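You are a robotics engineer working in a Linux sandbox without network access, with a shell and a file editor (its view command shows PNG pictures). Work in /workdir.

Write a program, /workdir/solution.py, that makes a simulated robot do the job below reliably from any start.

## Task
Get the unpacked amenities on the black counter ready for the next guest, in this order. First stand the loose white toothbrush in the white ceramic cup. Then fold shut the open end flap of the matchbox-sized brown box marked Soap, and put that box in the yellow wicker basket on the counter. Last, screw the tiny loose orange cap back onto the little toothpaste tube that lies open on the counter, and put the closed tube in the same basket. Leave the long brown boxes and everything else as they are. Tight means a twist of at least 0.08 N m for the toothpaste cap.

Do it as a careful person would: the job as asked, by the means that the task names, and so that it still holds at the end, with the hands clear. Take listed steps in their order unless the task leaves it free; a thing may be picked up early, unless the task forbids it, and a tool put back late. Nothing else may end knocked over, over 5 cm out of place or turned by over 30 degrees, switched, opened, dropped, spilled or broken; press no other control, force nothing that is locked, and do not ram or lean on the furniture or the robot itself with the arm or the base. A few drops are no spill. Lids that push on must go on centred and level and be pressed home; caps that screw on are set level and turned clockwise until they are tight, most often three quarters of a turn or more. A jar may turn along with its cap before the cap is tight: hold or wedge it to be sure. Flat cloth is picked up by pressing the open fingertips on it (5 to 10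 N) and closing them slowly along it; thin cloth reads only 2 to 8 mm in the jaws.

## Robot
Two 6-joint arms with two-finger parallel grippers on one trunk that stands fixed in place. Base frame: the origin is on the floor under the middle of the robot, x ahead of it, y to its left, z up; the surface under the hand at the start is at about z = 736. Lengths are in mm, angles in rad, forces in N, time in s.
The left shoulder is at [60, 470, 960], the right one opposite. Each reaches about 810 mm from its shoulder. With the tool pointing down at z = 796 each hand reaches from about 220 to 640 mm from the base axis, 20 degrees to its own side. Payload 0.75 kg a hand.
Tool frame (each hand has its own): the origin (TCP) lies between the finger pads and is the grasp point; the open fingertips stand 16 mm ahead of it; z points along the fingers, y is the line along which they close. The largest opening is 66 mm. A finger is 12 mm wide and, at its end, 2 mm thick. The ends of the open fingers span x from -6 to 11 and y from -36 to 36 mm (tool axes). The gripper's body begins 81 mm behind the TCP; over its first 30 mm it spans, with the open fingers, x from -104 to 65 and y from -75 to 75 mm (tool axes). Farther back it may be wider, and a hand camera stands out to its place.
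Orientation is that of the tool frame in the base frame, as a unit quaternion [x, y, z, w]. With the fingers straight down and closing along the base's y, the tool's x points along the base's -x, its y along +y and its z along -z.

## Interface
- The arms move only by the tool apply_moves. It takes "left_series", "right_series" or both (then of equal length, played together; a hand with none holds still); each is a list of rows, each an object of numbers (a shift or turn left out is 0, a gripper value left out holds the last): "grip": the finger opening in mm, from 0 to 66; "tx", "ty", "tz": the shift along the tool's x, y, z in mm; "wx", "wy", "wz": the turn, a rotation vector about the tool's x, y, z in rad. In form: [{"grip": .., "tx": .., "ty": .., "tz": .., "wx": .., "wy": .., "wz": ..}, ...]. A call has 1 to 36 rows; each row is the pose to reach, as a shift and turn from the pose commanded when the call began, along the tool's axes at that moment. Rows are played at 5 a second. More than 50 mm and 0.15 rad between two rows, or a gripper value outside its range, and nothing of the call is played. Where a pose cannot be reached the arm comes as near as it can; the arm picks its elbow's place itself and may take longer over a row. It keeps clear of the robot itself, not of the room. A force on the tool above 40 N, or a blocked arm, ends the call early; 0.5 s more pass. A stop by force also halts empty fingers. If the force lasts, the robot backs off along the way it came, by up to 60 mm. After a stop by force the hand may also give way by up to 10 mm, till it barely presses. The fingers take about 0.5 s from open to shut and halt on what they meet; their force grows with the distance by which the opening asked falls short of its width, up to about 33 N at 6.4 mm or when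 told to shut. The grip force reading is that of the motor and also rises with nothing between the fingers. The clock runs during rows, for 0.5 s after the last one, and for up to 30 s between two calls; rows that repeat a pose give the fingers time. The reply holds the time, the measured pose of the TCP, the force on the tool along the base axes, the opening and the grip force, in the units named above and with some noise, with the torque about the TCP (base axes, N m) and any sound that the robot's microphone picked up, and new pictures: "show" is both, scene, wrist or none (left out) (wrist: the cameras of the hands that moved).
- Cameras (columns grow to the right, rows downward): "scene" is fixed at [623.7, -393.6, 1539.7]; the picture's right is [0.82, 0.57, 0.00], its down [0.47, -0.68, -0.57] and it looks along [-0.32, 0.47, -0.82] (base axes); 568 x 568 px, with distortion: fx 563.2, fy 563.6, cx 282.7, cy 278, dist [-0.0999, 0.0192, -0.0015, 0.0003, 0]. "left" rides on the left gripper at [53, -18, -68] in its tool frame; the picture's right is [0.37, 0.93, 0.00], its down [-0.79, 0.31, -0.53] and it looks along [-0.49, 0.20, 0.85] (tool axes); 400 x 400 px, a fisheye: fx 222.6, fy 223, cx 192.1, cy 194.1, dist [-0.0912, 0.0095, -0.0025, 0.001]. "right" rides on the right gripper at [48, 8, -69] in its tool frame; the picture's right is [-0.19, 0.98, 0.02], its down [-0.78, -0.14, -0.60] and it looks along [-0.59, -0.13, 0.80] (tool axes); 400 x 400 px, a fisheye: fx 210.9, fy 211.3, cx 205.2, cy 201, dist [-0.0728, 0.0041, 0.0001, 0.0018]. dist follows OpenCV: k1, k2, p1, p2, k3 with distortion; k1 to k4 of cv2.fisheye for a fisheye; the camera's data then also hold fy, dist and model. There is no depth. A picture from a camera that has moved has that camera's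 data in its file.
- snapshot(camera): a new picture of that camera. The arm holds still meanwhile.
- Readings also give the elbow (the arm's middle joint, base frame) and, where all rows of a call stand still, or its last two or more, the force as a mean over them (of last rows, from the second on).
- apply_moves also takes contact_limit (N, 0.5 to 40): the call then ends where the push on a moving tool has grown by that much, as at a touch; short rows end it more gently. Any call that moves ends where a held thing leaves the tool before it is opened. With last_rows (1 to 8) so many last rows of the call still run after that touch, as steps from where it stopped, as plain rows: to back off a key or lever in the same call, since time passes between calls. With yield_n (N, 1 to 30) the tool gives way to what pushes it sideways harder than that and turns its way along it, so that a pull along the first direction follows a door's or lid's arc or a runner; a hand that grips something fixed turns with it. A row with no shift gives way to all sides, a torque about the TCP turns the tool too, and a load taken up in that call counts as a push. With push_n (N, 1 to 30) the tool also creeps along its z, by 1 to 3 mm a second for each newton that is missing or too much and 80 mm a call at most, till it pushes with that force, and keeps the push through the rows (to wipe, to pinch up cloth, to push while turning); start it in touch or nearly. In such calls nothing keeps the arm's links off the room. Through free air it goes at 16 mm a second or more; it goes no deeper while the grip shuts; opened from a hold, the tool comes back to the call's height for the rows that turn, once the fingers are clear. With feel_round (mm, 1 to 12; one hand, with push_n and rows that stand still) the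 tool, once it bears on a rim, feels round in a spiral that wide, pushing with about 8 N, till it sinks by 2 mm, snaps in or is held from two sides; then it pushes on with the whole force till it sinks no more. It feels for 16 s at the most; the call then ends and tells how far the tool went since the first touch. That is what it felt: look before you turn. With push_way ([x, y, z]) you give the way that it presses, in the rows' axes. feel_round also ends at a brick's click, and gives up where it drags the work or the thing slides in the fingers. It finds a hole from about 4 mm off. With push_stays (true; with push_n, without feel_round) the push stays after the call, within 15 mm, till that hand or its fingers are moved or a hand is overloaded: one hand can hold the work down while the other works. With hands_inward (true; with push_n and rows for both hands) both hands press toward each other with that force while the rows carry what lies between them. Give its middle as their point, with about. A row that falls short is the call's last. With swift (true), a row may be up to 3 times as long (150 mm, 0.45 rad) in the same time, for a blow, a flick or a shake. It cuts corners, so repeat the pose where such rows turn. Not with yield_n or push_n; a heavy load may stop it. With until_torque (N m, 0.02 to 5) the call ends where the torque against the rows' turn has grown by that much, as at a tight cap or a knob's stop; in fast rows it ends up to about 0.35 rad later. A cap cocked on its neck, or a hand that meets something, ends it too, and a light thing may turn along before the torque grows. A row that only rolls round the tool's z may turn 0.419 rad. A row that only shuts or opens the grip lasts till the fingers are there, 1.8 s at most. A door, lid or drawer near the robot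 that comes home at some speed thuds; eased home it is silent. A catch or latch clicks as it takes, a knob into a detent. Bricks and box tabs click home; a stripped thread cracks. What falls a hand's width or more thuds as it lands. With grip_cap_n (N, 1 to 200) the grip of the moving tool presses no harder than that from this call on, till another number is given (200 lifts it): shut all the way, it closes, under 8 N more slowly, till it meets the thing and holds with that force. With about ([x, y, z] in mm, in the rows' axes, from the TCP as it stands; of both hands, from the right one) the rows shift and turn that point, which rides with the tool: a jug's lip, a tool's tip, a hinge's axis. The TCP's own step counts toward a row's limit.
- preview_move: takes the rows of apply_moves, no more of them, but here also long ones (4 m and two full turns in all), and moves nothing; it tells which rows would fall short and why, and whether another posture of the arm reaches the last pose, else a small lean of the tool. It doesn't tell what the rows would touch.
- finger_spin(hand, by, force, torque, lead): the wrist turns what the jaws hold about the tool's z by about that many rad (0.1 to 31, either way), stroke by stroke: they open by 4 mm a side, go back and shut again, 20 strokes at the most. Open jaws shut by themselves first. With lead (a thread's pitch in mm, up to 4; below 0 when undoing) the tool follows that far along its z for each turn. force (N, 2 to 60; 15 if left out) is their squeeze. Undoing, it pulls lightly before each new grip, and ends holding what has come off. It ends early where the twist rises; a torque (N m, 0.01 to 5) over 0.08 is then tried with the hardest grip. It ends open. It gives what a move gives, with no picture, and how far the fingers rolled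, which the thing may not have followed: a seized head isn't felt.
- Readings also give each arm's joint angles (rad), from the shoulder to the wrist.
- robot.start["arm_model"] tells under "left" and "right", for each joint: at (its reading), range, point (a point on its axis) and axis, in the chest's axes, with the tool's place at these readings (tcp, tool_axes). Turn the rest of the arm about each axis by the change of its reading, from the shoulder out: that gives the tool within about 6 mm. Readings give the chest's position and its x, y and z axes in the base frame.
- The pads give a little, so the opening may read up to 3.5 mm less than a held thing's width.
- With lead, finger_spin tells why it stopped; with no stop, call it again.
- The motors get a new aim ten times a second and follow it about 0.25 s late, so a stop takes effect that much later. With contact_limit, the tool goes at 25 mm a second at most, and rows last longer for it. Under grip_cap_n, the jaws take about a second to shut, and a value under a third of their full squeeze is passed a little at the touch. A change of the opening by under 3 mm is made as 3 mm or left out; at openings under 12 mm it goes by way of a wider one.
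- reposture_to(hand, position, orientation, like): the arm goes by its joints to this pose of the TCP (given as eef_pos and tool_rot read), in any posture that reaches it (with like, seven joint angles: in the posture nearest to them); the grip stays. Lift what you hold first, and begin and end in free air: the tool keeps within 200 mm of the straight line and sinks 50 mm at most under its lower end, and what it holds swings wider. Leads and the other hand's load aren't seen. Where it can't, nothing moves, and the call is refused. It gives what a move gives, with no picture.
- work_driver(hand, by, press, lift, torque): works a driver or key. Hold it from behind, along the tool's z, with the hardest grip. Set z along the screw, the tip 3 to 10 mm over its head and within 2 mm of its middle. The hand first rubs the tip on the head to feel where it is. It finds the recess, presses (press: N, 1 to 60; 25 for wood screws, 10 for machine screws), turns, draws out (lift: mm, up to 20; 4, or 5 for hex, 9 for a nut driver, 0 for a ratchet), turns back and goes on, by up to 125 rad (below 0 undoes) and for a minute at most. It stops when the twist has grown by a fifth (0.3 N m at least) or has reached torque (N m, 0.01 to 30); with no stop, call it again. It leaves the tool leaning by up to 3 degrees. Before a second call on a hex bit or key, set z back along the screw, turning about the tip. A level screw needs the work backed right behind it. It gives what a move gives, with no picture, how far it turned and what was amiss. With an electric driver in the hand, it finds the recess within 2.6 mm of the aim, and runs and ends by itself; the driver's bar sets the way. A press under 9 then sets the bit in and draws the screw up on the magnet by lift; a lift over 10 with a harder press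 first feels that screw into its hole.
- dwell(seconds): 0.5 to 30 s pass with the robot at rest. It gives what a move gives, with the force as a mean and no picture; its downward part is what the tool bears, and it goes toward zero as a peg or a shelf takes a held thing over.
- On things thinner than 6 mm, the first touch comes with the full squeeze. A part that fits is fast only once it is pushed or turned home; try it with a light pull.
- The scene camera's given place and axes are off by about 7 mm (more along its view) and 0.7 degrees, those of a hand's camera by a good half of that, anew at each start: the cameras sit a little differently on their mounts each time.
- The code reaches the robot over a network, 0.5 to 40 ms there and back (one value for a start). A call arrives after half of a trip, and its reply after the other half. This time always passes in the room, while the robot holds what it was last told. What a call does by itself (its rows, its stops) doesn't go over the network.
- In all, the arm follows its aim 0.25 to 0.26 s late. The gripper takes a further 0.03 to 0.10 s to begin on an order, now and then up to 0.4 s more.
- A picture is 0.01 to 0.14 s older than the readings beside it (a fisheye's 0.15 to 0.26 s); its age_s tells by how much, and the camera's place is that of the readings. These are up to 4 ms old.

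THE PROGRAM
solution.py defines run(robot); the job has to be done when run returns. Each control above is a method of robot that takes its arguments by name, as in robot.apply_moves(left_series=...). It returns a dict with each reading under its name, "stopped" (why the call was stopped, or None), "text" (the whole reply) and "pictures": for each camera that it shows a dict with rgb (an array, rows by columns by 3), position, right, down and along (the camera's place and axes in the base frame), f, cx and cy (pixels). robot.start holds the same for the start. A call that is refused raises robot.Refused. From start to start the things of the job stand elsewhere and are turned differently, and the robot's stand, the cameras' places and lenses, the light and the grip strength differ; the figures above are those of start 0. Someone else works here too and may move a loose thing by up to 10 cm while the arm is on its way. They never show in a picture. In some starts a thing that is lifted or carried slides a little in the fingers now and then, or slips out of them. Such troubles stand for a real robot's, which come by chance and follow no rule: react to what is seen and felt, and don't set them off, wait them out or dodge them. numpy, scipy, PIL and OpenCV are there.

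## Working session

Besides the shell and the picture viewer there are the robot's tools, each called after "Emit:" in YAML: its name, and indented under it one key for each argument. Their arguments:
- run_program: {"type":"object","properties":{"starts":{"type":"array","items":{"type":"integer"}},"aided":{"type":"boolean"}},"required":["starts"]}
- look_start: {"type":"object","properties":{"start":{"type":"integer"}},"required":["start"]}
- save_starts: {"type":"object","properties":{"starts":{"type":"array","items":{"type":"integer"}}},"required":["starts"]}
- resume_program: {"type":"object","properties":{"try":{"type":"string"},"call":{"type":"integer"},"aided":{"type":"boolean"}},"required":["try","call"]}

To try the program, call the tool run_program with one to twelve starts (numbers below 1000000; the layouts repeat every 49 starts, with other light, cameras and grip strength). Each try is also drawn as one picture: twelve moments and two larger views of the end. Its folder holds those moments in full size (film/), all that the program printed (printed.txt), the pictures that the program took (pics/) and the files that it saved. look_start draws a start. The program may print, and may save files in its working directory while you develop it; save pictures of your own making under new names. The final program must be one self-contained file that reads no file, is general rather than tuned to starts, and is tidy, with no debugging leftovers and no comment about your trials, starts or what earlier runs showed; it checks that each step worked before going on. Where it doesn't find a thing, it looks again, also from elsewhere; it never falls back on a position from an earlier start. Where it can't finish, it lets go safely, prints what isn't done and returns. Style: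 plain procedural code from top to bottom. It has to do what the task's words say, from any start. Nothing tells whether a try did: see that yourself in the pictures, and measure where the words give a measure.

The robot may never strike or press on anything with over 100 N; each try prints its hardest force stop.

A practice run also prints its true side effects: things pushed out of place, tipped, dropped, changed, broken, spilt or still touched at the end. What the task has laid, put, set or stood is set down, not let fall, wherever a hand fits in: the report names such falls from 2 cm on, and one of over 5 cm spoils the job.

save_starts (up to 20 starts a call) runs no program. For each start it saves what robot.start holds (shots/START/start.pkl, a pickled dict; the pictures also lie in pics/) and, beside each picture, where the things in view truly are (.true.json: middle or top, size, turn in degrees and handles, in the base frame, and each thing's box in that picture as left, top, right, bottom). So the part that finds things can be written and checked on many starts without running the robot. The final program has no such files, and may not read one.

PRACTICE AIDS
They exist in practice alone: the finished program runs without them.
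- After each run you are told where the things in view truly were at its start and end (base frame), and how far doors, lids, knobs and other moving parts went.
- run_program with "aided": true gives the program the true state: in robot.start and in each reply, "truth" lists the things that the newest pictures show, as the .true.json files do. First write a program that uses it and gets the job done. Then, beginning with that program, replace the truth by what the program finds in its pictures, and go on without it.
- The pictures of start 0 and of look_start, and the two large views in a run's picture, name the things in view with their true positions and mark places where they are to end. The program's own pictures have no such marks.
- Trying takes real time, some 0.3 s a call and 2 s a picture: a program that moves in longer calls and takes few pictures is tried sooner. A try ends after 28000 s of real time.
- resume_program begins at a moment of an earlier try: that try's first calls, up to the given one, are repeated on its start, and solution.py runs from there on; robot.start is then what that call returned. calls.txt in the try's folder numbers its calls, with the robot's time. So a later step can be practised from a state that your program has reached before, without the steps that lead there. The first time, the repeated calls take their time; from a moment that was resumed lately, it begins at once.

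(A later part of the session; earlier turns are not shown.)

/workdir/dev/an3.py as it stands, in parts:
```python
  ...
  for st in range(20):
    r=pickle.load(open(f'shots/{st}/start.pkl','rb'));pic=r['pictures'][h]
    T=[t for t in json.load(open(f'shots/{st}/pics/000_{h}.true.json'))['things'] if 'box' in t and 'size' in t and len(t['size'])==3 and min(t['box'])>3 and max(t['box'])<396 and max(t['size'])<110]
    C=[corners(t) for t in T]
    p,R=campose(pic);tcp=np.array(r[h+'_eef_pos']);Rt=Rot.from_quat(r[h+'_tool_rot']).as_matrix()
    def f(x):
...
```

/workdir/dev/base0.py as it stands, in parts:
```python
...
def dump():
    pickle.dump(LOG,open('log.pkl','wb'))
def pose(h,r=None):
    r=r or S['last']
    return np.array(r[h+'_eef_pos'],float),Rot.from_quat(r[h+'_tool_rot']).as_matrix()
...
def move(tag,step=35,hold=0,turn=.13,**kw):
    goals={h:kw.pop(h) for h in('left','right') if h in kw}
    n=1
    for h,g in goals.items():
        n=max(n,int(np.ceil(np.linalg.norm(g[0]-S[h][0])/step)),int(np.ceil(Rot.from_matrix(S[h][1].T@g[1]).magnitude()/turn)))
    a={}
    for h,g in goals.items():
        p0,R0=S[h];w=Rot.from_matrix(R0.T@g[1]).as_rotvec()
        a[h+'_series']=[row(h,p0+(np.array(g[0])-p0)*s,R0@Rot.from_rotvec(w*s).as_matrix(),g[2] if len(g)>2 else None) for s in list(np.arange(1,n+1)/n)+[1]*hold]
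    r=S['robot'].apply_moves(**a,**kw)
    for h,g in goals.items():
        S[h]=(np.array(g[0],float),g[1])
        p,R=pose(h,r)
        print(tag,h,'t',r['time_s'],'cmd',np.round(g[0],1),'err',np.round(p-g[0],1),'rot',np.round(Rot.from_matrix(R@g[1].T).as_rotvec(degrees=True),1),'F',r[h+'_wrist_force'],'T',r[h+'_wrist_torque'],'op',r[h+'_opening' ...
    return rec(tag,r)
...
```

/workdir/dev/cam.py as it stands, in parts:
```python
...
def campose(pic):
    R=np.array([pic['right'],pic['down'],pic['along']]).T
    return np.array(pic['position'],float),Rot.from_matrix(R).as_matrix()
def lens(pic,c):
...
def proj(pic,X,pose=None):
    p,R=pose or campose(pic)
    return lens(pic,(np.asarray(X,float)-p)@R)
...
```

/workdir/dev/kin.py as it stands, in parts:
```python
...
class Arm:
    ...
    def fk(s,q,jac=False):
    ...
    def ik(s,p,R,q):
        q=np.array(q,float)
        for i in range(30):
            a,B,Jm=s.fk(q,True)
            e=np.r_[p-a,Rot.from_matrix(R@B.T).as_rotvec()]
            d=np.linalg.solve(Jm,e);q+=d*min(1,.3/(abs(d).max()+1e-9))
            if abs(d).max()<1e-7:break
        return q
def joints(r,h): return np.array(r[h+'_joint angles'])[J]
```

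View /tmp/m.png

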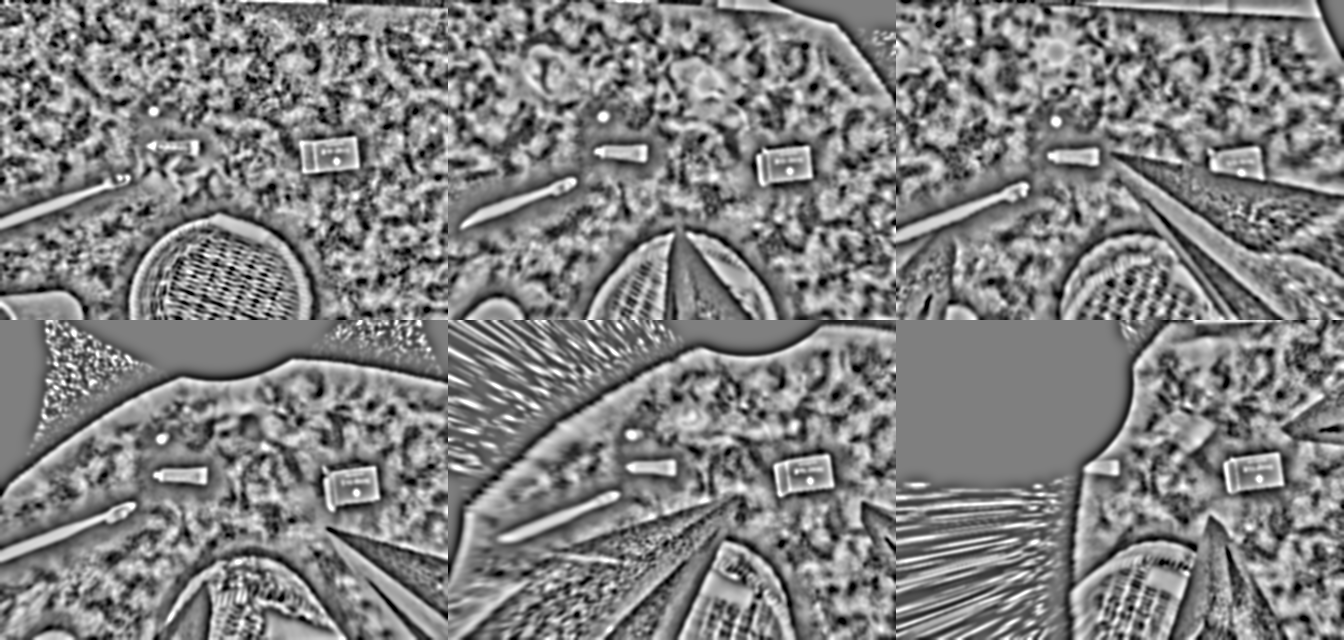

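```bash
cd /workdir && cat > dev/reg.py <<'E'
import numpy as np,cv2,pickle
from cam import *
from kin import *
from scipy.optimize import least_squares
X0,X1,Y0,Y1,RES=150,760,-480,480,1.5
GX,GY=np.meshgrid(np.arange(X0,X1,RES),np.arange(Y0,Y1,RES),indexing='ij')
blur=lambda a,s:cv2.GaussianBlur(a,(0,0),s)
def toolpose(r,h): return np.array(r[h+'_eef_pos'],float),Rot.from_quat(r[h+'_tool_rot']).as_matrix()
def free_mask(r,h):
    pic=r['pictures'][h];H,W=pic['rgb'].shape[:2]
    m=np.zeros((H,W),np.uint8)
    if h=='scene':
        m[2:-2,2:-2]=1;return m
    t=np.radians(55);rad=lens(pic,np.array([np.sin(t),0,np.cos(t)]))[0]-pic['cx']
    cv2.circle(m,(int(pic['cx']),int(pic['cy'])),int(rad),1,-1);m[:2]=m[-2:]=0;m[:,:2]=m[:,-2:]=0
    p,R=toolpose(r,h);o=r[h+'_opening']/2
    for s in(-1,1):
        pts=[(x,s*(o+y),z) for xs,ys,z in(((-8,14),(-5,8),20),((-22,24),(-5,40),-38),((-22,28),(-5,40),-70)) for x in xs for y in ys]
        cv2.fillConvexPoly(m,cv2.convexHull(proj(pic,p+np.array(pts)@R.T).astype(np.int32)),0)
    return m
def texture(pic,free,pose,z0):
    X=np.stack([GX,GY,GX*0+z0],-1);c=(X-pose[0])@pose[1]
    uv=lens(pic,c).astype(np.float32)
    o=cv2.remap(pic['rgb'].astype(np.float32),uv[...,0],uv[...,1],cv2.INTER_LINEAR)
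    m=cv2.remap(free,uv[...,0],uv[...,1],cv2.INTER_NEAREST)>0
    d=np.linalg.norm(c,axis=2);hgt=pose[0][2]-z0
    px=d*d/hgt/pic['f']
    m&=(px<5)&(hgt/d>.3)
    g=o.mean(2);med=np.median(g[m])
    s=blur(o,1);ch=np.log((s[...,0]+10)/(s[...,2]+10));ch-=np.median(ch[m])
    bad=(g>2.6*med+10)|(abs(ch)>.16)
    m&=cv2.dilate(bad.astype(np.uint8),np.ones((7,7)))==0
    w=m.astype(np.float32);g=np.log(g+8)*w
    b=(blur(g,1.1)/(blur(w,1.1)+1e-3)-blur(g,5)/(blur(w,5)+1e-3))*w
    b/=np.sqrt(blur(b*b,6)/(blur(w,6)+1e-3))+.004
    return b,w,px
def match(b,w,ref,rw,reach,half=16,step=16):
    out=[];k=half+reach
    cw=cv2.blur(w,(2*half+1,)*2);cr=cv2.blur(rw,(2*half+1,)*2)
    refp=np.pad(ref,reach)
    for i in range(half,b.shape[0]-half,step):
        for j in range(half,b.shape[1]-half,step):
            if cw[i,j]<.7 or cr[i,j]<.6:continue
            s=cv2.matchTemplate(refp[i-half:i+half+1+2*reach,j-half:j+half+1+2*reach],b[i-half:i+half+1,j-half:j+half+1],cv2.TM_CCORR_NORMED)
            _,v,_,(y,x)=cv2.minMaxLoc(s)
            if v<.35 or not(0<x<2*reach and 0<y<2*reach):continue
            dx=(s[x+1,y]-s[x-1,y])/(2*(2*v-s[x+1,y]-s[x-1,y])+1e-9);dy=(s[x,y+1]-s[x,y-1])/(2*(2*v-s[x,y+1]-s[x,y-1])+1e-9)
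            out.append((GX[i,j],GY[i,j],GX[i,j]+(x+dx-reach)*RES,GY[i,j]+(y+dy-reach)*RES,v))
    return np.array(out).reshape(-1,5)
def hit(pose,rays,z):
    d=rays@pose[1].T
    return pose[0]+d*((z-pose[0][2])/d[...,2])[...,None]
def bump(pose,x,c):
    D=Rot.from_rotvec(x[3:],degrees=True).as_matrix();return c+x[:3]+D@(pose[0]-c),D@pose[1]
def locate(r,h,ref,rw,z0,pose=None,reaches=(36,8,4),sig=(6,4)):
    pic=r['pictures'][h];free=free_mask(r,h);base=pose or campose(pic);c=toolpose(r,h)[0];x=np.zeros(6)
    for reach in reaches:
        P=bump(base,x,c)
        b,w,_=texture(pic,free,P,z0);M=match(b,w,ref,rw,reach)
        if len(M)<6:return None
        rays=(np.c_[M[:,:2],np.full(len(M),z0)]-P[0])@P[1]
        res=lambda x:hit(bump(base,x,c),rays,z0)[:,:2]-M[:,2:4]
        if reach>10:
            _,inl=cv2.estimateAffine2D(M[:,:2].copy(),M[:,2:4].copy(),ransacReprojThreshold=4,maxIters=5000);wt=inl.ravel()*1.
        else: wt=1/(1+(res(x)**2).sum(1)/9)
        for sc in(3,2,1,.7,.7):
            e=res(x);Jm=np.stack([(res(x+np.eye(6)[k]*.01)-e)*100 for k in range(6)],-1)
            pr=np.repeat(sig,3)**-2.
            x=x-np.linalg.solve(np.einsum('n,nai,naj->ij',wt,Jm,Jm)+np.diag(pr),np.einsum('n,nai,na->i',wt,Jm,e)+pr*x)
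            wt=1/(1+(res(x)**2).sum(1)/sc**2/4)**2
    e=np.linalg.norm(res(x),axis=1);ok=e<2
    return bump(base,x,c),rays[ok],M[ok,2:4],len(M),np.median(e)
E
cat > dev/an4.py <<'E'
import sys,time;sys.path.insert(0,'dev')
from reg import *
np.set_printoptions(suppress=True,linewidth=200,precision=1)
L=pickle.load(open(sys.argv[1]+'/log.pkl','rb'));st=L[0][1]
z0=[t for t in st['truth'] if t['name']=='soap box'][0]['foot_top_z'][0]
sp=campose(st['pictures']['scene'])
ref,rw,_=texture(st['pictures']['scene'],free_mask(st,'scene'),sp,z0)
V=[(list(r['pictures'])[0],r) for t,r,c in L if t=='cal']
t0=time.time()
R=[locate(r,h,ref,rw,z0) for h,r in V]
print(time.time()-t0)
for it in range(2):
    acc=ref*0;ws=rw*0+1e-6
    for (h,r),o in zip(V,R):
        if o and len(o[1])>15:
            b,w,px=texture(r['pictures'][h],free_mask(r,h),o[0],z0);w=(w/(1+px**2)).astype(np.float32);acc+=b*w;ws+=w
    ref2=acc/ws;rw2=(ws>.3).astype(np.float32)
    if it==0:print([(len(o[1]),o[3],round(float(o[4]),2)) if o else None for o in R])
    R=[locate(r,h,ref2,rw2,z0,o[0],(4,)) if o and len(o[1])>15 else locate(r,h,ref2,rw2,z0) for (h,r),o in zip(V,R)]
cv2.imwrite('/tmp/m.png',np.clip(128+60*np.vstack([ref,ref2]),0,255))
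out=[]
for (h,r),o in zip(V,R):
    if not o:continue
    p,Rc=campose(r['pictures'][h]);t,Rt=toolpose(r,h);D=o[0][1]@Rc.T;dr=Rot.from_matrix(D).as_rotvec(degrees=True)
    if len(sys.argv)>2:print(h,len(o[1]),o[3],'%.2f'%o[4],joints(r,h),'dp',o[0][0]+D@(t-p)-t,'dr',dr,Rt.T@dr)
    out.append((h,r,o))
pickle.dump((st,z0,out),open(sys.argv[1]+'/reg.pkl','wb'))
E
python3 dev/an4.py runs/004_start0 v
```

```text
12.640103578567505
[(183, 199, 0.68), (61, 63, 0.4), (159, 167, 0.55), (96, 101, 0.4), (123, 126, 0.51), (179, 197, 0.56), (190, 204, 0.55), (133, 137, 0.48), (46, 51, 0.57), (101, 106, 0.52), (165, 173, 0.48), (78, 86, 0.65), (57, 59, 0.48), (116, 130, 0.58), (76, 78, 0.45), (162, 166, 0.59), (98, 106, 0.64), (197, 208, 0.55), (53, 62, 0.67), (49, 51, 0.56), (156, 164, 0.54), (105, 114, 0.73), (115, 117, 0.44), (78, 82, 0.63), (128, 134, 0.48), (77, 82, 0.52), (117, 125, 0.5), (145, 149, 0.47), (178, 192, 0.56), (114, 117, 0.41), (131, 143, 0.8), (130, 140, 0.7), (165, 172, 0.52), (105, 106, 0.43), (213, 217, 0.44), (118, 125, 0.51), (120, 123, 0.4), (125, 129, 0.35), (114, 118, 0.41), (101, 102, 0.38), (156, 166, 0.5), (175, 190, 0.54), (117, 123, 0.44), (142, 145, 0.57), (124, 125, 0.52), (149, 152, 0.4), (215, 231, 0.62), (96, 101, 0.48), (105, 108, 0.39), (201, 209, 0.67), (128, 139, 0.46), (176, 188, 0.48), (57, 70, 0.88), (112, 115, 0.31), (197, 235, 0.75), (143, 146, 0.57), (76, 90, 0.85), (86, 87, 0.43), (123, 135, 0.49), (141, 148, 0.52), (126, 138, 0.69), (175, 183, 0.5), (189, 200, 0.57), (241, 253, 0.63), (166, 178, 0.61), (108, 112, 0.36), (152, 156, 0.44), (83, 93, 0.83), (86, 87, 0.35), (107, 112, 0.33), (120, 134, 0.69), (222, 233, 0.52)]
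right 234 238 0.37 [1.  0.7 0.9 0.  1.6 1.3] dp [-13.   -8.8  11.7] dr [-1.9  1.   2.2] [ 2.1  0.5 -2.2]
right 114 117 0.34 [0.6 0.7 0.8 0.  1.6 0.7] dp [-11.7  -8.7  11.1] dr [-1.   1.8  2.2] [ 1.1  1.7 -2.2]
right 218 220 0.32 [0.9 0.3 1.4 0.  1.4 1.1] dp [-12.7  -9.9  12. ] dr [-1.5  1.3  2.2] [ 1.8  0.9 -2.2]
right 153 153 0.23 [0.6 0.4 1.3 0.  1.4 0.6] dp [-12.5  -9.7  11.6] dr [-1.   1.6  2.1] [ 0.9  1.6 -2.1]
right 198 199 0.42 [0.6 0.7 0.8 0.  1.6 0.2] dp [-13.4 -10.5  11.9] dr [-0.9  1.6  2.2] [ 0.2  1.8 -2.2]
right 240 244 0.34 [0.8 0.2 1.6 0.  1.4 0.5] dp [-13.6 -11.8  12.6] dr [-1.2  1.4  2.1] [ 0.8  1.6 -2.1]
right 239 241 0.38 [0.9 0.2 1.6 0.  1.3 0.5] dp [-14.3 -12.6  12. ] dr [-1.4  1.2  2.1] [ 0.8  1.7 -2.1]
right 203 205 0.32 [0.6 0.4 1.1 0.  1.6 0.4] dp [-13.2 -10.1  12.6] dr [-1.   1.5  2.2] [ 0.5  1.8 -2.2]
right 76 79 0.53 [ 0.8  0.6  1.4  0.   1.1 -0.5] dp [-12.  -15.    9.5] dr [-1.   1.7  2. ] [-1.5  1.3 -2. ]
right 135 139 0.38 [0.9 0.6 1.3 0.  1.3 1.2] dp [-12.8  -9.1  10.1] dr [-1.8  1.2  2.1] [ 2.   0.7 -2.1]
right 213 215 0.29 [0.7 0.6 1.  0.  1.8 0.6] dp [-10.5  -8.3  14. ] dr [-0.8  1.9  2.2] [ 1.2  1.6 -2.2]
right 114 119 0.36 [ 1.   0.7  1.2 -0.   1.1  1.7] dp [-11.8  -8.7   9. ] dr [-2.2  1.   2.1] [ 2.3 -0.7 -2.2]
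right 76 80 0.35 [ 1.   0.7  1.2 -0.1  1.   0.6] dp [-14.8 -12.7   6.2] dr [-2.1  0.7  1.6] [ 1.   1.6 -2. ]
right 202 204 0.38 [ 0.6  0.3  1.5  0.1  1.3 -0.2] dp [-13.5 -13.2  10.8] dr [-0.6  1.6  2.2] [-0.8  1.6 -2.1]
right 118 122 0.47 [ 0.8  0.7  1.  -0.5  1.5  2.2] dp [-9.9 -5.3  9.1] dr [-2.3  1.9  0.8] [ 1.8 -1.3 -2.1]
right 211 214 0.34 [ 1.   0.5  1.2 -0.1  1.5  1.4] dp [-13.   -8.3  11.3] dr [-1.9  1.3  1.9] [ 2.   0.2 -2.2]
right 115 116 0.41 [ 1.   0.8  0.8  0.   1.2 -0.1] dp [-14.7 -15.    6.6] dr [-1.6  0.9  2.1] [-0.6  1.8 -2.1]
right 227 228 0.47 [ 1.   0.7  0.8 -0.2  1.5  2.9] dp [-9.1 -8.6 10.4] dr [-2.7  1.6  1.5] [ 0.8 -2.6 -2.2]
right 125 134 0.35 [ 0.8  0.5  1.3 -0.4  1.1  1.1] dp [-15.1  -9.8   6.3] dr [-2.3  0.9  1.1] [ 1.7  0.7 -2. ]
right 112 113 0.30 [ 0.6  0.5  1.3 -0.   1.1  0.6] dp [-13.8 -10.6   9. ] dr [-1.4  1.4  2. ] [ 0.9  1.7 -2. ]
right 205 207 0.32 [0.7 0.3 1.7 0.  1.4 0.1] dp [-11.8 -12.3  13.4] dr [-0.7  1.7  2. ] [ 0.   1.9 -2. ]
right 178 181 0.31 [ 0.7  0.2  1.6 -0.3  1.   1.5] dp [-13.   -8.9   8.2] dr [-2.4  1.2  1.3] [ 2.1 -0.  -2. ]
right 144 148 0.43 [ 0.9  0.5  1.5  0.   1.2 -0.6] dp [-11.4 -15.4  11.5] dr [-1.   1.8  2.1] [-1.5  1.4 -2.1]
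right 117 122 0.38 [0.7 0.5 1.3 0.1 1.2 0.9] dp [-12.9  -9.4   9.9] dr [-1.4  1.2  2.2] [ 1.6  1.3 -2.1]
right 145 145 0.29 [0.9 0.9 0.9 0.  1.6 0.5] dp [-11.7  -9.6  12.3] dr [-1.1  1.7  2.1] [ 1.   1.7 -2.1]
right 138 145 0.31 [ 0.8  0.3  1.8 -0.3  0.9  1.5] dp [-12.5  -9.4   8.4] dr [-2.3  1.2  1.4] [ 2.1 -0.  -2. ]
right 175 180 0.31 [ 0.9  0.3  1.6 -0.3  1.6  0.8] dp [-12.1  -8.5  12.9] dr [-1.3  2.   1.6] [ 1.3  1.2 -2.2]
right 158 158 0.36 [ 1.   0.6  1.2  0.1  1.1 -0.7] dp [-12.3 -16.9   7.8] dr [-1.2  1.2  2.5] [-1.8  1.2 -2.1]
right 230 236 0.36 [ 0.8  0.3  1.5  0.1  1.5 -0. ] dp [-11.9 -12.8  14. ] dr [-0.8  1.8  2.1] [-0.4  1.9 -2.1]
right 137 137 0.36 [ 0.7  0.3  1.8  0.6  0.7 -0.2] dp [-16.2 -13.7   8.3] dr [-0.4  0.6  2.6] [-0.8  1.7 -2. ]
right 192 202 0.45 [ 0.5  0.1  2.   0.4  0.8 -0.5] dp [-15.8 -14.3   7.7] dr [-0.2  0.9  2.6] [-1.5  1.4 -1.9]
right 185 190 0.38 [ 1.2  0.6  1.  -0.5  1.4  2.5] dp [-13.1  -7.3   9.1] dr [-3.2  0.7  0.7] [ 1.5 -2.1 -2.2]
right 203 204 0.31 [ 0.7  0.4  1.4  0.1  1.5 -0.5] dp [-11.5 -14.5  13.2] dr [-0.4  1.8  2.2] [-1.4  1.4 -2.1]
right 151 152 0.31 [ 0.8  0.3  1.7 -0.3  1.3  1.7] dp [-11.4  -7.2   9.6] dr [-2.3  1.5  1.4] [ 2.2 -0.7 -2.1]
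right 235 236 0.27 [0.7 0.6 1.3 0.3 1.5 0.3] dp [-11.3 -11.4  13.4] dr [-0.4  1.3  2.5] [ 0.5  1.9 -2.1]
right 123 126 0.49 [ 0.7  0.8  0.8  0.6  1.8 -0.7] dp [ -6.1 -17.4  11.8] dr [0.6 1.3 2.8] [-1.8  1.2 -2.2]
left 133 135 0.30 [0.8 0.5 1.4 0.  1.2 0.7] dp [-18.9 -14.2   3. ] dr [ 0.2 -5.1 -1.5] [-0.5 -5.1  1.5]
left 144 145 0.28 [0.6 0.3 1.7 0.  1.1 0.8] dp [-17.5 -11.1   3.6] dr [ 1.3 -5.  -1.8] [-0.1 -5.2  1.8]
left 125 126 0.31 [0.8 0.4 1.6 0.  1.1 0.6] dp [-19.2 -13.6   3.1] dr [ 0.1 -5.  -1.8] [-0.8 -4.9  1.8]
left 113 113 0.30 [0.6 0.4 1.8 0.  1.  1. ] dp [-18.  -12.7   3. ] dr [ 0.8 -4.9 -2.3] [ 0.8 -4.9  2.2]
left 190 199 0.37 [ 0.7  0.2  1.7  0.   1.3 -0.4] dp [-16.   -7.8   5.2] dr [ 0.8 -4.7 -1.3] [-4.6 -1.6  1.2]
left 213 219 0.35 [0.8 0.6 1.  0.  1.6 0.7] dp [-18.5 -14.5   4.4] dr [ 0.1 -5.4  0. ] [-0.8 -5.4 -0. ]
left 132 133 0.38 [0.8 0.6 1.3 0.  1.2 1.7] dp [-18.2 -17.3   2.7] dr [ 0.4 -5.5 -1.5] [ 4.1 -3.7  1.5]
left 148 150 0.35 [0.7 0.7 0.9 0.  1.5 2.2] dp [-14.9 -14.3   3.1] dr [ 1.9 -5.5 -0.1] [ 5.5 -1.9  0.1]
left 131 132 0.40 [0.7 0.7 1.  0.  1.4 2. ] dp [-15.9 -15.2   2.7] dr [ 1.4 -5.6 -0.3] [ 4.8 -3.2  0.3]
left 164 164 0.30 [0.8 0.4 1.6 0.  1.2 0.9] dp [-18.6 -14.1   3.7] dr [ 0.  -5.2 -1.7] [ 0.2 -5.2  1.6]
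left 249 255 0.43 [1.  0.6 1.  0.2 1.6 1.9] dp [-18.6 -18.1   2.8] dr [ 0.1 -5.5  0.6] [ 4.3 -3.5 -0.2]
left 120 122 0.41 [ 0.8  0.5  1.7 -0.   1.1 -0.4] dp [-18.2 -12.8   2.7] dr [-0.3 -4.4 -2.3] [-4.3 -1.8  1.9]
left 124 125 0.27 [ 0.9  0.3  1.7 -0.4  1.   0.6] dp [-22.3 -20.4   8.5] dr [-1.2 -4.4 -3.1] [-0.6 -5.1  2. ]
left 222 226 0.47 [0.8 0.8 0.8 0.2 1.4 2. ] dp [-17.4 -15.3   2.7] dr [ 1.3 -5.4  0.7] [ 4.7 -3.   0.6]
left 149 149 0.38 [0.5 0.4 1.2 0.1 1.3 1. ] dp [-17.1  -9.2   6.2] dr [ 2.3 -5.1  0.1] [ 0.7 -5.4  1.1]
left 205 214 0.35 [ 0.8  0.4  1.4 -0.1  1.7 -0.1] dp [-15.4 -11.1   4.1] dr [ 0.3 -5.3 -1.1] [-4.6 -2.7 -0.9]
left 105 117 0.58 [0.6 0.3 1.5 0.4 0.8 0.2] dp [-22.6 -10.2   4.8] dr [ 1.5 -4.6 -0.2] [-1.3 -3.6  3. ]
left 130 134 0.26 [ 0.8  0.3  1.7 -0.3  1.3  0.3] dp [-17.2 -14.2   6. ] dr [-0.2 -4.9 -2.6] [-2.8 -4.6  1.1]
left 253 269 0.53 [ 0.7 -0.1  1.9  0.3  0.9  0.1] dp [-20.5  -8.5   4.6] dr [ 0.6 -4.7 -0.4] [-2.3 -3.4  2.5]
left 148 151 0.37 [0.7 0.3 1.7 0.4 1.1 2.3] dp [-16.9 -11.8  -0.9] dr [ 2.  -4.9 -0.8] [ 4.8 -1.6  1.7]
left 118 121 0.54 [ 0.5  0.5  1.2 -0.   1.3 -0.7] dp [-16.6  -7.3   5.4] dr [ 1.6 -4.8 -0.8] [-5.   0.1  1. ]
left 103 107 0.32 [ 0.8  0.3  1.8 -0.4  0.8  1.2] dp [-22.2 -21.1   7.7] dr [-0.4 -4.3 -3.3] [ 2.3 -4.1  2.8]
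left 164 168 0.39 [ 0.9  0.2  1.8 -0.1  0.8  1.4] dp [-22.4 -19.    7.8] dr [-0.6 -4.9 -2.1] [ 2.9 -3.5  2.8]
left 147 151 0.38 [ 0.9  0.5  1.6 -0.1  0.9  2.5] dp [-19.3 -20.5   4.8] dr [-0.1 -4.9 -2. ] [4.7 0.1 2.4]
left 171 173 0.43 [0.9 0.5 1.3 0.1 1.  0.5] dp [-21.3 -15.3   5.2] dr [-0.2 -5.  -0.6] [-1.1 -4.6  2. ]
left 190 192 0.36 [ 0.6  0.6  0.8 -0.1  1.8  1.6] dp [-15.9 -13.5   4.8] dr [ 2.1 -5.7  0.1] [ 3.6 -4.8 -1.2]
left 221 226 0.36 [0.8 0.1 1.7 0.1 0.9 0.4] dp [-20.8 -12.1   5.7] dr [ 0.1 -5.  -0.9] [-1.4 -4.2  2.4]
left 279 295 0.47 [0.7 0.7 1.  0.6 1.  2.1] dp [-19.9 -13.6  -0.3] dr [ 2.1 -4.6  0.8] [ 4.3 -1.9  2.1]
left 206 214 0.51 [0.6 0.5 1.2 0.7 1.2 0. ] dp [-21.4  -8.5  -3.8] dr [ 2.6 -4.   1.1] [-3.9 -2.8  1.2]
left 123 124 0.31 [ 0.7  0.3  1.4 -0.4  1.3  1.3] dp [-17.  -16.6   9.2] dr [ 0.7 -5.4 -2.1] [ 2.4 -5.2  1. ]
left 168 168 0.39 [ 0.7  0.4  1.2 -0.2  1.8  1.6] dp [-15.  -13.9   3.6] dr [ 1.7 -5.9 -0.7] [ 3.3 -4.9 -1.4]
left 124 131 0.61 [ 0.3  0.4  1.5  0.6  1.1 -0.5] dp [-20.9  -3.3  -2.7] dr [ 3.6 -3.6  0.4] [-4.7 -0.8  1.7]
left 101 103 0.25 [ 0.7  0.4  1.8 -0.3  0.9  0.5] dp [-20.3 -16.7   5. ] dr [-0.3 -4.4 -3.2] [-0.7 -4.7  2.6]
left 125 127 0.25 [ 0.8  0.2  2.  -0.2  0.9  0.5] dp [-20.3 -15.6   5.7] dr [-0.6 -4.5 -3.1] [-0.8 -4.8  2.6]
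left 157 161 0.45 [ 0.5 -0.   2.   0.5  1.  -1.3] dp [-19.1  -2.1   0.1] dr [ 2.3 -4.  -0.5] [-3.4  2.4  2.2]
left 288 297 0.42 [0.8 0.5 1.6 0.7 0.7 1.7] dp [-23.1 -13.7   2.1] dr [ 1.6 -4.6 -0.2] [ 3.  -2.2  3.1][ WARN:0@25.905] global loadsave.cpp:1063 imwrite_ Unsupported depth image for selected encoder is fallbacked to CV_8U.
```

View /tmp/m.png

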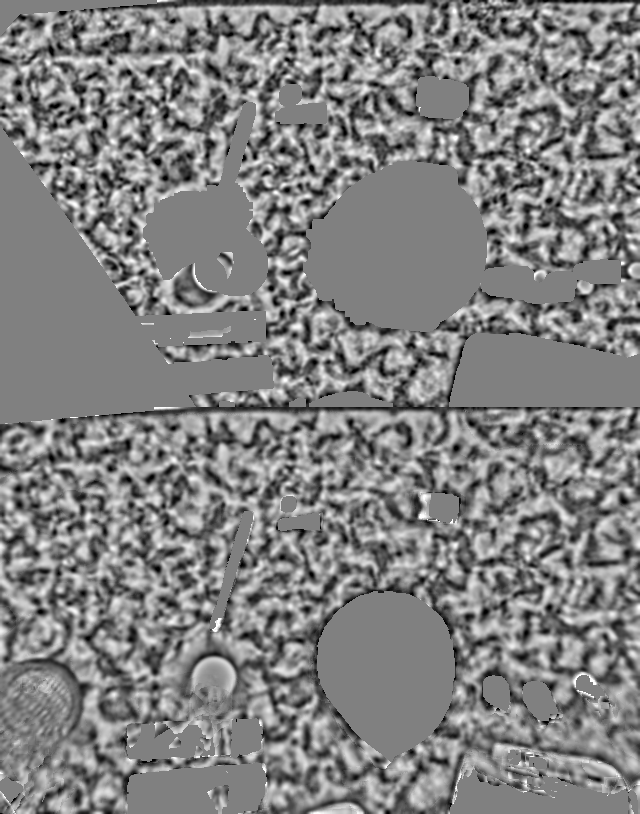

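```bash
cd /workdir && python3 dev/an4.py runs/004_start1 2>/dev/null | cut -c1-600; python3 dev/an4.py runs/004_start2 2>/dev/null| cut -c1-600; cat > dev/an5.py <<'E'
import sys,time;sys.path.insert(0,'dev')
from reg import *
np.set_printoptions(suppress=True,linewidth=200,precision=2)
st,z0,V=pickle.load(open(sys.argv[1]+'/reg.pkl','rb'))
V=[v for v in V if len(v[2][1])>40]
LL=pickle.load(open(sys.argv[1]+'/log.pkl','rb'));CM={r['time_s']:c for t,r,c in LL}
sp=campose(st['pictures']['scene']);A={h:Arm(st,h) for h in('left','right')}
D=[]
for h,r,o in V:
    t,Rt=toolpose(r,h);q=A[h].ik(t,Rt,joints(r,h));p,Rc=campose(r['pictures'][h]);k=np.random.default_rng(0).permutation(len(o[1]))[:60]
    qc=A[h].ik(*CM[r['time_s']][h],q)
    _,_,Jm=A[h].fk(q,True)
    el=np.array(r[h+'_elbow']);w=t-200*Rt[:,2];sh=A[h].pt[1];com=t-100*Rt[:,2]
    g=np.array([0,0,-1.]);ax=Jm[3:].T
    tq=np.array([0,ax[1]@np.cross(.9*(el-sh)+.7*(w-sh)+.9*(com-sh),g),ax[2]@np.cross(.7*(w-el)+.9*(com-el),g),ax[3]@np.cross(.9*(com-w),g),ax[4]@np.cross(.9*(com-w),g),0])/100
    D.append(dict(h=h,q=q,t=t,Rt=Rt,pc=Rt.T@(p-t),Rc=Rt.T@Rc,rays=o[1][k],srays=(np.c_[o[2][k],np.full(len(k),z0)]-sp[0])@sp[1],tq=tq,dq=qc-q))
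def fit(parts):
    spec={'scene':[10,10,10,.7,.7,.7]}
    for h in A:
        for p in parts: spec[h+p]={'off':[3]*6,'cam':[5,5,5,.5,.5,.5],'flex':[1]*6,'play':[1]*6,'base':[5,5,5,1,1,1],'dq':[1]*6,'tool':[10,10,10,4,4,4]}[p]
    sig=np.concatenate(list(spec.values()));
    def un(x): return {k:x[6*i:6*i+6] for i,k in enumerate(spec)}
    def cam(P,d):
        h=d['h'];g=lambda n:P.get(h+n,np.zeros(6))
        t,R=A[h].fk(d['q']+np.radians(g('off')+g('flex')*d['tq']+g('play')*np.tanh(d['tq']/.05))+g('dq')*d['dq'])
        t,R=bump((t,R),g('base'),A[h].pt[1])
        t,R=t+R@g('tool')[:3],R@Rot.from_rotvec(g('tool')[3:],degrees=True).as_matrix()
        return (t+R@(d['pc']+g('cam')[:3]),R@Rot.from_rotvec(g('cam')[3:],degrees=True).as_matrix()@d['Rc']),(t,R)
    def res(x):
        P=un(x);s=bump(sp,P['scene'],sp[0])
        return np.concatenate([(hit(cam(P,d)[0],d['rays'],z0)-hit(s,d['srays'],z0))[:,:2].ravel()/2 for d in D]+[x/sig])
    s=least_squares(res,np.zeros(len(sig)),max_nfev=8);P=un(s.x)
    E=[];TP=[];sc=bump(sp,P['scene'],sp[0])
    for d in D:
        c,(t,R)=cam(P,d);T=hit(sc,d['srays'],z0)
        E.append(least_squares(lambda x:(hit(bump(c,x,t),d['rays'],z0)-T)[:,:2].ravel(),np.zeros(6)).x);TP.append(t-d['t'])
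    E=np.array(E);TP=np.array(TP);hs=np.array([d['h'] for d in D])
    print(parts,'rms %.2f'%(2*s.fun[:-len(sig)].std()))
    for h in A:print('   ',h,'pose resid',E[hs==h].std(0),'tcp err',TP[hs==h].mean(0),TP[hs==h].std(0))
    for k,v in P.items():print('      ',k,v)
    return E
for p in sys.argv[2:]: E=fit(p.split(','))
E
python3 dev/an5.py runs/004_start0 off,cam off,cam,flex,play off,cam,flex,play,base,dq
```

```text
13.275038719177246
[(177, 205, 0.89), (122, 127, 0.58), (170, 189, 0.81), (149, 156, 0.73), (175, 193, 0.71), (190, 213, 0.85), (191, 211, 0.72), (218, 230, 0.7), (75, 84, 1.06), (109, 132, 0.97), (171, 186, 0.82), (86, 101, 0.88), (70, 87, 1.02), (181, 198, 0.74), (130, 143, 0.65), (141, 167, 0.97), (134, 141, 0.65), (171, 192, 0.71), (102, 106, 0.71), (115, 120, 0.63), (136, 152, 0.87), (147, 153, 0.61), (148, 178, 1.14), (145, 146, 0.68), (119, 128, 0.62), (106, 119, 0.88), (135, 147, 0.7), (108, 125, 0.76), (150, 182, 0.91), (140, 162, 0.87), (146, 167, 0.85), (146, 165, 0.84), (148, 173, 1.06), (137, 150, 0
11.11226224899292
[(140, 168, 1.07), (74, 79, 0.71), (111, 145, 1.13), (90, 99, 0.83), (102, 112, 0.83), (132, 171, 1.37), (123, 169, 0.97), (119, 149, 0.92), (66, 80, 0.83), (106, 125, 1.11), (114, 134, 1.05), (75, 92, 1.06), (70, 80, 0.82), (134, 146, 0.74), (70, 76, 0.77), (106, 129, 0.92), (115, 128, 0.77), (144, 171, 1.03), (55, 59, 0.72), (59, 66, 0.8), (95, 119, 0.9), (95, 98, 0.71), (125, 143, 0.89), (98, 105, 0.86), (65, 93, 1.26), (72, 77, 0.7), (53, 64, 0.51), (131, 154, 0.68), (105, 118, 0.74), (134, 140, 0.59), (131, 146, 0.63), (113, 140, 1.19), (106, 144, 1.03), (74, 97, 0.93), (82, 90, 0.71), (1
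['off', 'cam'] rms 0.58
    left pose resid [0.39 0.46 0.44 0.13 0.09 0.07] tcp err [  3.54 -16.56  -1.  ] [3.86 3.36 3.25]
    right pose resid [0.41 0.34 0.29 0.07 0.09 0.05] tcp err [  3.34 -12.49  -0.79] [2.32 1.66 1.54]
       scene [-0.09 -4.52 -9.45  0.01 -0.11 -1.83]
       leftoff [ 2.76  0.78 -0.89 -4.55 -3.04  1.25]
       leftcam [ 2.13 -0.18 -1.67  0.28 -0.26 -0.01]
       rightoff [-1.45  0.3  -0.34  0.31  2.35 -1.79]
       rightcam [ 3.77  1.83 -7.87 -0.05 -0.52 -0.04]
['off', 'cam', 'flex', 'play'] rms 0.55
    left pose resid [0.44 0.52 0.4  0.13 0.08 0.06] tcp err [  3.97 -17.06  -1.04] [3.89 3.39 3.16]
    right pose resid [0.41 0.34 0.28 0.07 0.09 0.04] tcp err [  3.53 -12.61  -1.09] [2.35 1.67 1.53]
       scene [ 0.32 -4.51 -9.14 -0.02 -0.1  -1.83]
       leftoff [ 2.76  1.09 -0.98 -4.52 -2.89  1.22]
       leftcam [ 2.14  0.05 -1.74  0.31 -0.27 -0.01]
       leftflex [-0.   -0.03 -0.01  0.35  0.04 -0.  ]
       leftplay [ 0.    0.12 -0.11 -0.06 -0.01 -0.  ]
       rightoff [-1.47  0.29 -0.14  0.3   2.35 -1.79]
       rightcam [ 3.82  1.77 -8.25 -0.05 -0.52 -0.04]
       rightflex [-0.    0.   -0.04 -0.07 -0.08  0.  ]
       rightplay [ 0.    0.03 -0.02 -0.    0.01  0.  ]
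['off', 'cam', 'flex', 'play', 'base', 'dq'] rms 0.48
    left pose resid [0.29 0.35 0.27 0.08 0.06 0.07] tcp err [  1.27 -12.52  -1.17] [3.03 3.15 3.19]
    right pose resid [0.38 0.33 0.26 0.07 0.09 0.04] tcp err [ 3.01 -7.76 -1.23] [1.61 1.34 1.53]
       scene [ 3.53  2.39 -9.92  0.01 -0.04 -1.21]
       leftoff [ 1.91 -0.87 -0.07 -4.56 -2.88  1.19]
       leftcam [ 2.28  0.23 -1.9   0.34 -0.32 -0.03]
       leftflex [ 0.    0.03 -0.06  0.15  0.02 -0.  ]
       leftplay [ 0.   -0.1  -0.01 -0.04 -0.01  0.  ]
       leftbase [-3.92 -1.76 -1.6   0.6   0.81 -0.21]
       leftdq [-0.04  0.01  0.03 -0.03  0.   -0.05]
       rightoff [-0.77  0.46 -0.09  0.32  2.35 -1.79]
       rightcam [ 3.64  1.66 -8.33 -0.06 -0.49 -0.04]
       rightflex [ 0.    0.01 -0.06 -0.05 -0.06 -0.  ]
       rightplay [ 0.    0.05 -0.01  0.    0.01  0.  ]
       rightbase [ 3.04  1.16 -0.21  0.12 -0.2  -0.09]
       rightdq [ 0.01 -0.02 -0.02  0.02 -0.01  0.01]
```

```bash
cd /workdir && for s in 1 2; do python3 dev/an5.py runs/004_start$s off,cam off,cam,flex,base > /tmp/o$s & done; wait; cat /tmp/o1 /tmp/o2
```

```text
['off', 'cam'] rms 0.62
    left pose resid [0.54 0.47 0.45 0.11 0.1  0.05] tcp err [ 4.39 -7.37  0.67] [2.36 1.8  2.56]
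    right pose resid [0.39 0.34 0.33 0.07 0.07 0.04] tcp err [ 2.87 -2.93  0.94] [1.64 1.31 1.54]
       scene [ 6.55  3.23 -0.99  0.14  0.14 -0.79]
       leftoff [-0.41  0.04  0.05  2.24 -2.5  -4.23]
       leftcam [ 1.36 -1.45 -6.28 -0.03 -0.73  0.14]
       rightoff [-1.34 -0.15  0.05  2.28 -0.01 -1.34]
       rightcam [ 7.75  3.81 -1.42 -0.53 -0.56 -0.01]
['off', 'cam', 'flex', 'base'] rms 0.53
    left pose resid [0.52 0.39 0.42 0.1  0.11 0.06] tcp err [ 3.04 -6.28  1.08] [2.46 1.98 2.66]
    right pose resid [0.28 0.28 0.3  0.05 0.06 0.04] tcp err [ 3.02 -3.64  0.7 ] [1.36 1.14 1.54]
       scene [ 4.96  3.9  -0.27  0.15  0.15 -0.61]
       leftoff [-0.45  0.75 -0.26  2.31 -2.53 -4.14]
       leftcam [ 1.3  -1.88 -5.86 -0.08 -0.7   0.15]
       leftflex [ 0.   -0.01  0.01  0.16  0.05 -0.  ]
       leftbase [-2.72  1.51  0.23 -0.26 -0.44  0.05]
       rightoff [-0.96 -0.2   0.25  2.25 -0.01 -1.21]
       rightcam [ 7.66  4.49 -1.81 -0.42 -0.53 -0.06]
       rightflex [-0.    0.01 -0.06 -0.07  0.05  0.  ]
       rightbase [ 1.48 -2.48 -0.67  0.14  0.08 -0.11]
['off', 'cam'] rms 0.87
    left pose resid [1.61 0.89 1.17 0.14 0.32 0.09] tcp err [ 1.08 -1.3   0.5 ] [0.26 0.41 0.32]
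    right pose resid [0.66 0.47 0.63 0.09 0.15 0.06] tcp err [-0.45 -0.91  1.64] [1.35 1.34 1.57]
       scene [-7.19  7.62 -6.26  0.17  0.63 -0.04]
       leftoff [ 0.18 -0.03 -0.04 -0.4  -0.45  1.09]
       leftcam [-2.65  1.71  2.37 -0.31 -0.11 -0.06]
       rightoff [-1.   -0.1  -0.21  2.63  0.57  1.11]
       rightcam [ 2.44  0.45 -3.48 -0.   -0.22  0.02]
['off', 'cam', 'flex', 'base'] rms 0.66
    left pose resid [1.66 0.72 0.82 0.14 0.36 0.07] tcp err [ 1.17 -2.08 -1.65] [0.57 0.23 0.8 ]
    right pose resid [0.54 0.4  0.43 0.08 0.14 0.05] tcp err [ 1.87 -2.11  0.11] [1.33 1.34 1.54]
       scene [-7.51  6.6  -6.    0.19  0.5  -0.08]
       leftoff [ 0.22  0.19  0.06 -0.19 -0.3   1.18]
       leftcam [-2.95  1.55  0.46 -0.33 -0.06 -0.02]
       leftflex [-0.   -0.   -0.06 -0.15  0.03  0.  ]
       leftbase [ 0.44  0.23 -5.12  0.09 -0.68 -0.02]
       rightoff [-0.9   0.28 -0.31  2.53  0.72  1.14]
       rightcam [ 2.69  1.06 -5.05  0.09 -0.25  0.03]
       rightflex [ 0.   -0.01 -0.06 -0.18 -0.14 -0.  ]
       rightbase [ 1.43 -1.88 -1.28  0.22  0.15 -0.1 ]
```

```bash
cd /workdir && python3 - <<'E'
s=open('dev/an5.py').read()
s=s.replace("'tool':[10,10,10,4,4,4]}","'tool':[10,10,10,4,4,4],'lens':[1,1,1,1,1,1]}")
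s=s.replace("spec={'scene':[10,10,10,.7,.7,.7]}","spec={'scene':[10,10,10,.7,.7,.7],'slens':[1]*6}")
s=s.replace("hit(cam(P,d)[0],d['rays'],z0)-hit(s,d['srays'],z0)","hit(cam(P,d)[0],warp(d['rays'],P.get(d['h']+'lens',np.zeros(6))),z0)-hit(s,warp(d['srays'],P['slens']),z0)")
s=s.replace("T=hit(sc,d['srays'],z0)","T=hit(sc,warp(d['srays'],P['slens']),z0)").replace("hit(bump(c,x,t),d['rays'],z0)","hit(bump(c,x,t),warp(d['rays'],P.get(d['h']+'lens',np.zeros(6))),z0)")
s=s.replace("def fit(","""def warp(c,k):
    r=np.hypot(c[:,0],c[:,1]);t=np.arctan2(r,c[:,2]);u=c[:,:2]*(t/r)[:,None]
    u=u*(1+.01*k[0]+.01*k[1]*t*t)[:,None]*[1+.01*k[4],1-.01*k[4]]+.01*k[2:4];t=np.hypot(*u.T)
    return np.c_[u*(np.sin(t)/t)[:,None],np.cos(t)]
def fit(""")
s=s.replace("    for k,v in P.items():print","    print('worst',np.sort(np.linalg.norm(E[:,:3],axis=1))[::-1][:6])\n    for k,v in P.items():print")
open('dev/an5.py','w').write(s)
E
for s in 0 2; do OMP_NUM_THREADS=1 python3 dev/an5.py runs/004_start$s off,cam,lens off,cam,lens,flex,base > /tmp/o$s & done; wait; cat /tmp/o0 /tmp/o2
```

```text
['off', 'cam', 'lens'] rms 0.57
    left pose resid [0.36 0.43 0.43 0.11 0.08 0.06] tcp err [  3.4  -16.61  -1.06] [3.86 3.36 3.24]
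    right pose resid [0.4  0.35 0.29 0.08 0.09 0.05] tcp err [  3.18 -12.39  -0.87] [2.29 1.64 1.55]
worst [1.69 1.64 1.55 1.4  1.37 1.3 ]
       scene [ 1.33 -7.95 -6.81  0.11  0.28 -1.65]
       slens [-0.52  0.09  0.6   0.36  0.07 -0.  ]
       leftoff [ 2.77  0.77 -0.86 -4.54 -3.06  1.2 ]
       leftcam [ 2.05 -0.25 -2.31  0.36 -0.28 -0.  ]
       leftlens [-0.21  0.1   0.18 -0.06 -0.1   0.  ]
       rightoff [-1.43  0.3  -0.33  0.31  2.35 -1.77]
       rightcam [ 3.92  1.69 -7.77 -0.03 -0.48 -0.04]
       rightlens [-0.08  0.15  0.08  0.1  -0.01  0.  ]
['off', 'cam', 'lens', 'flex', 'base'] rms 0.48
    left pose resid [0.29 0.33 0.28 0.08 0.07 0.06] tcp err [  1.11 -12.34  -1.43] [3.05 3.16 3.2 ]
    right pose resid [0.37 0.3  0.26 0.07 0.08 0.04] tcp err [ 2.78 -7.5  -1.12] [1.58 1.33 1.54]
worst [1.1  1.01 1.   0.92 0.9  0.86]
       scene [  4.3    1.07 -10.19  -0.01   0.17  -1.1 ]
       slens [-0.15  0.09  0.37  0.02  0.07  0.  ]
       leftoff [ 1.93 -1.07  0.01 -4.57 -2.88  1.17]
       leftcam [ 2.34  0.12 -2.55  0.41 -0.28 -0.03]
       leftlens [-0.17  0.1   0.12  0.07 -0.07  0.  ]
       leftflex [ 0.    0.04 -0.07  0.   -0.04 -0.  ]
       leftbase [-3.82 -1.57 -1.92  0.58  0.8  -0.21]
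       rightoff [-0.77  0.66 -0.28  0.32  2.33 -1.82]
       rightcam [ 3.71  1.73 -8.17 -0.09 -0.51 -0.05]
       rightlens [-0.1   0.14 -0.08  0.01 -0.02  0.  ]
       rightflex [-0.   -0.   -0.02 -0.01 -0.03 -0.  ]
       rightbase [ 2.74  1.3   0.1   0.16 -0.2  -0.09]
['off', 'cam', 'lens'] rms 0.81
    left pose resid [1.38 0.82 1.   0.13 0.29 0.09] tcp err [ 1.16 -1.15  0.55] [0.22 0.41 0.31]
    right pose resid [0.5  0.47 0.61 0.09 0.12 0.06] tcp err [-0.36 -1.03  1.77] [1.36 1.34 1.55]
worst [5.21 4.98 4.38 4.34 3.69 3.67]
       scene [-21.22  38.33  -4.79  -1.6   -0.29  -0.12]
       slens [ 3.69 -3.65 -0.23 -0.83 -1.27  0.  ]
       leftoff [ 0.14 -0.05 -0.02 -0.37 -0.46  1.1 ]
       leftcam [-2.98  1.97  2.6  -0.4  -0.22 -0.07]
       leftlens [ 0.16 -0.11 -0.13 -0.29  0.01  0.  ]
       rightoff [-1.01 -0.11 -0.21  2.61  0.58  1.13]
       rightcam [ 3.54  0.57 -4.19  0.04 -0.26  0.02]
       rightlens [-0.39  0.15  0.08  0.01  0.08  0.  ]
['off', 'cam', 'lens', 'flex', 'base'] rms 0.64
    left pose resid [1.57 0.66 0.81 0.13 0.34 0.07] tcp err [ 2.75 -4.09 -1.55] [0.58 0.26 0.74]
    right pose resid [0.46 0.43 0.36 0.08 0.12 0.05] tcp err [ 3.19 -4.48  0.44] [1.34 1.37 1.55]
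worst [4.02 3.95 3.25 3.22 2.83 2.68]
       scene [-10.11  12.66  -2.17  -0.17   0.07  -0.33]
       slens [ 0.84 -1.96 -0.58  0.07 -0.43  0.  ]
       leftoff [ 0.24  0.41 -0.01 -0.2  -0.3   1.18]
       leftcam [-2.96  1.6   0.26 -0.37 -0.14 -0.03]
       leftlens [-0.13  0.02 -0.04 -0.2  -0.02 -0.  ]
       leftflex [ 0.   -0.   -0.05 -0.05  0.07  0.  ]
       leftbase [ 2.04 -1.49 -4.98 -0.09 -0.77 -0.03]
       rightoff [-0.95  0.51 -0.42  2.53  0.71  1.08]
       rightcam [ 3.02  1.24 -5.39  0.01 -0.29  0.02]
       rightlens [-0.25  0.07 -0.17 -0.1  -0.01  0.  ]
       rightflex [-0.   -0.01 -0.05 -0.08 -0.07  0.  ]
       rightbase [ 2.26 -4.1  -0.9   0.34  0.05 -0.11]
```

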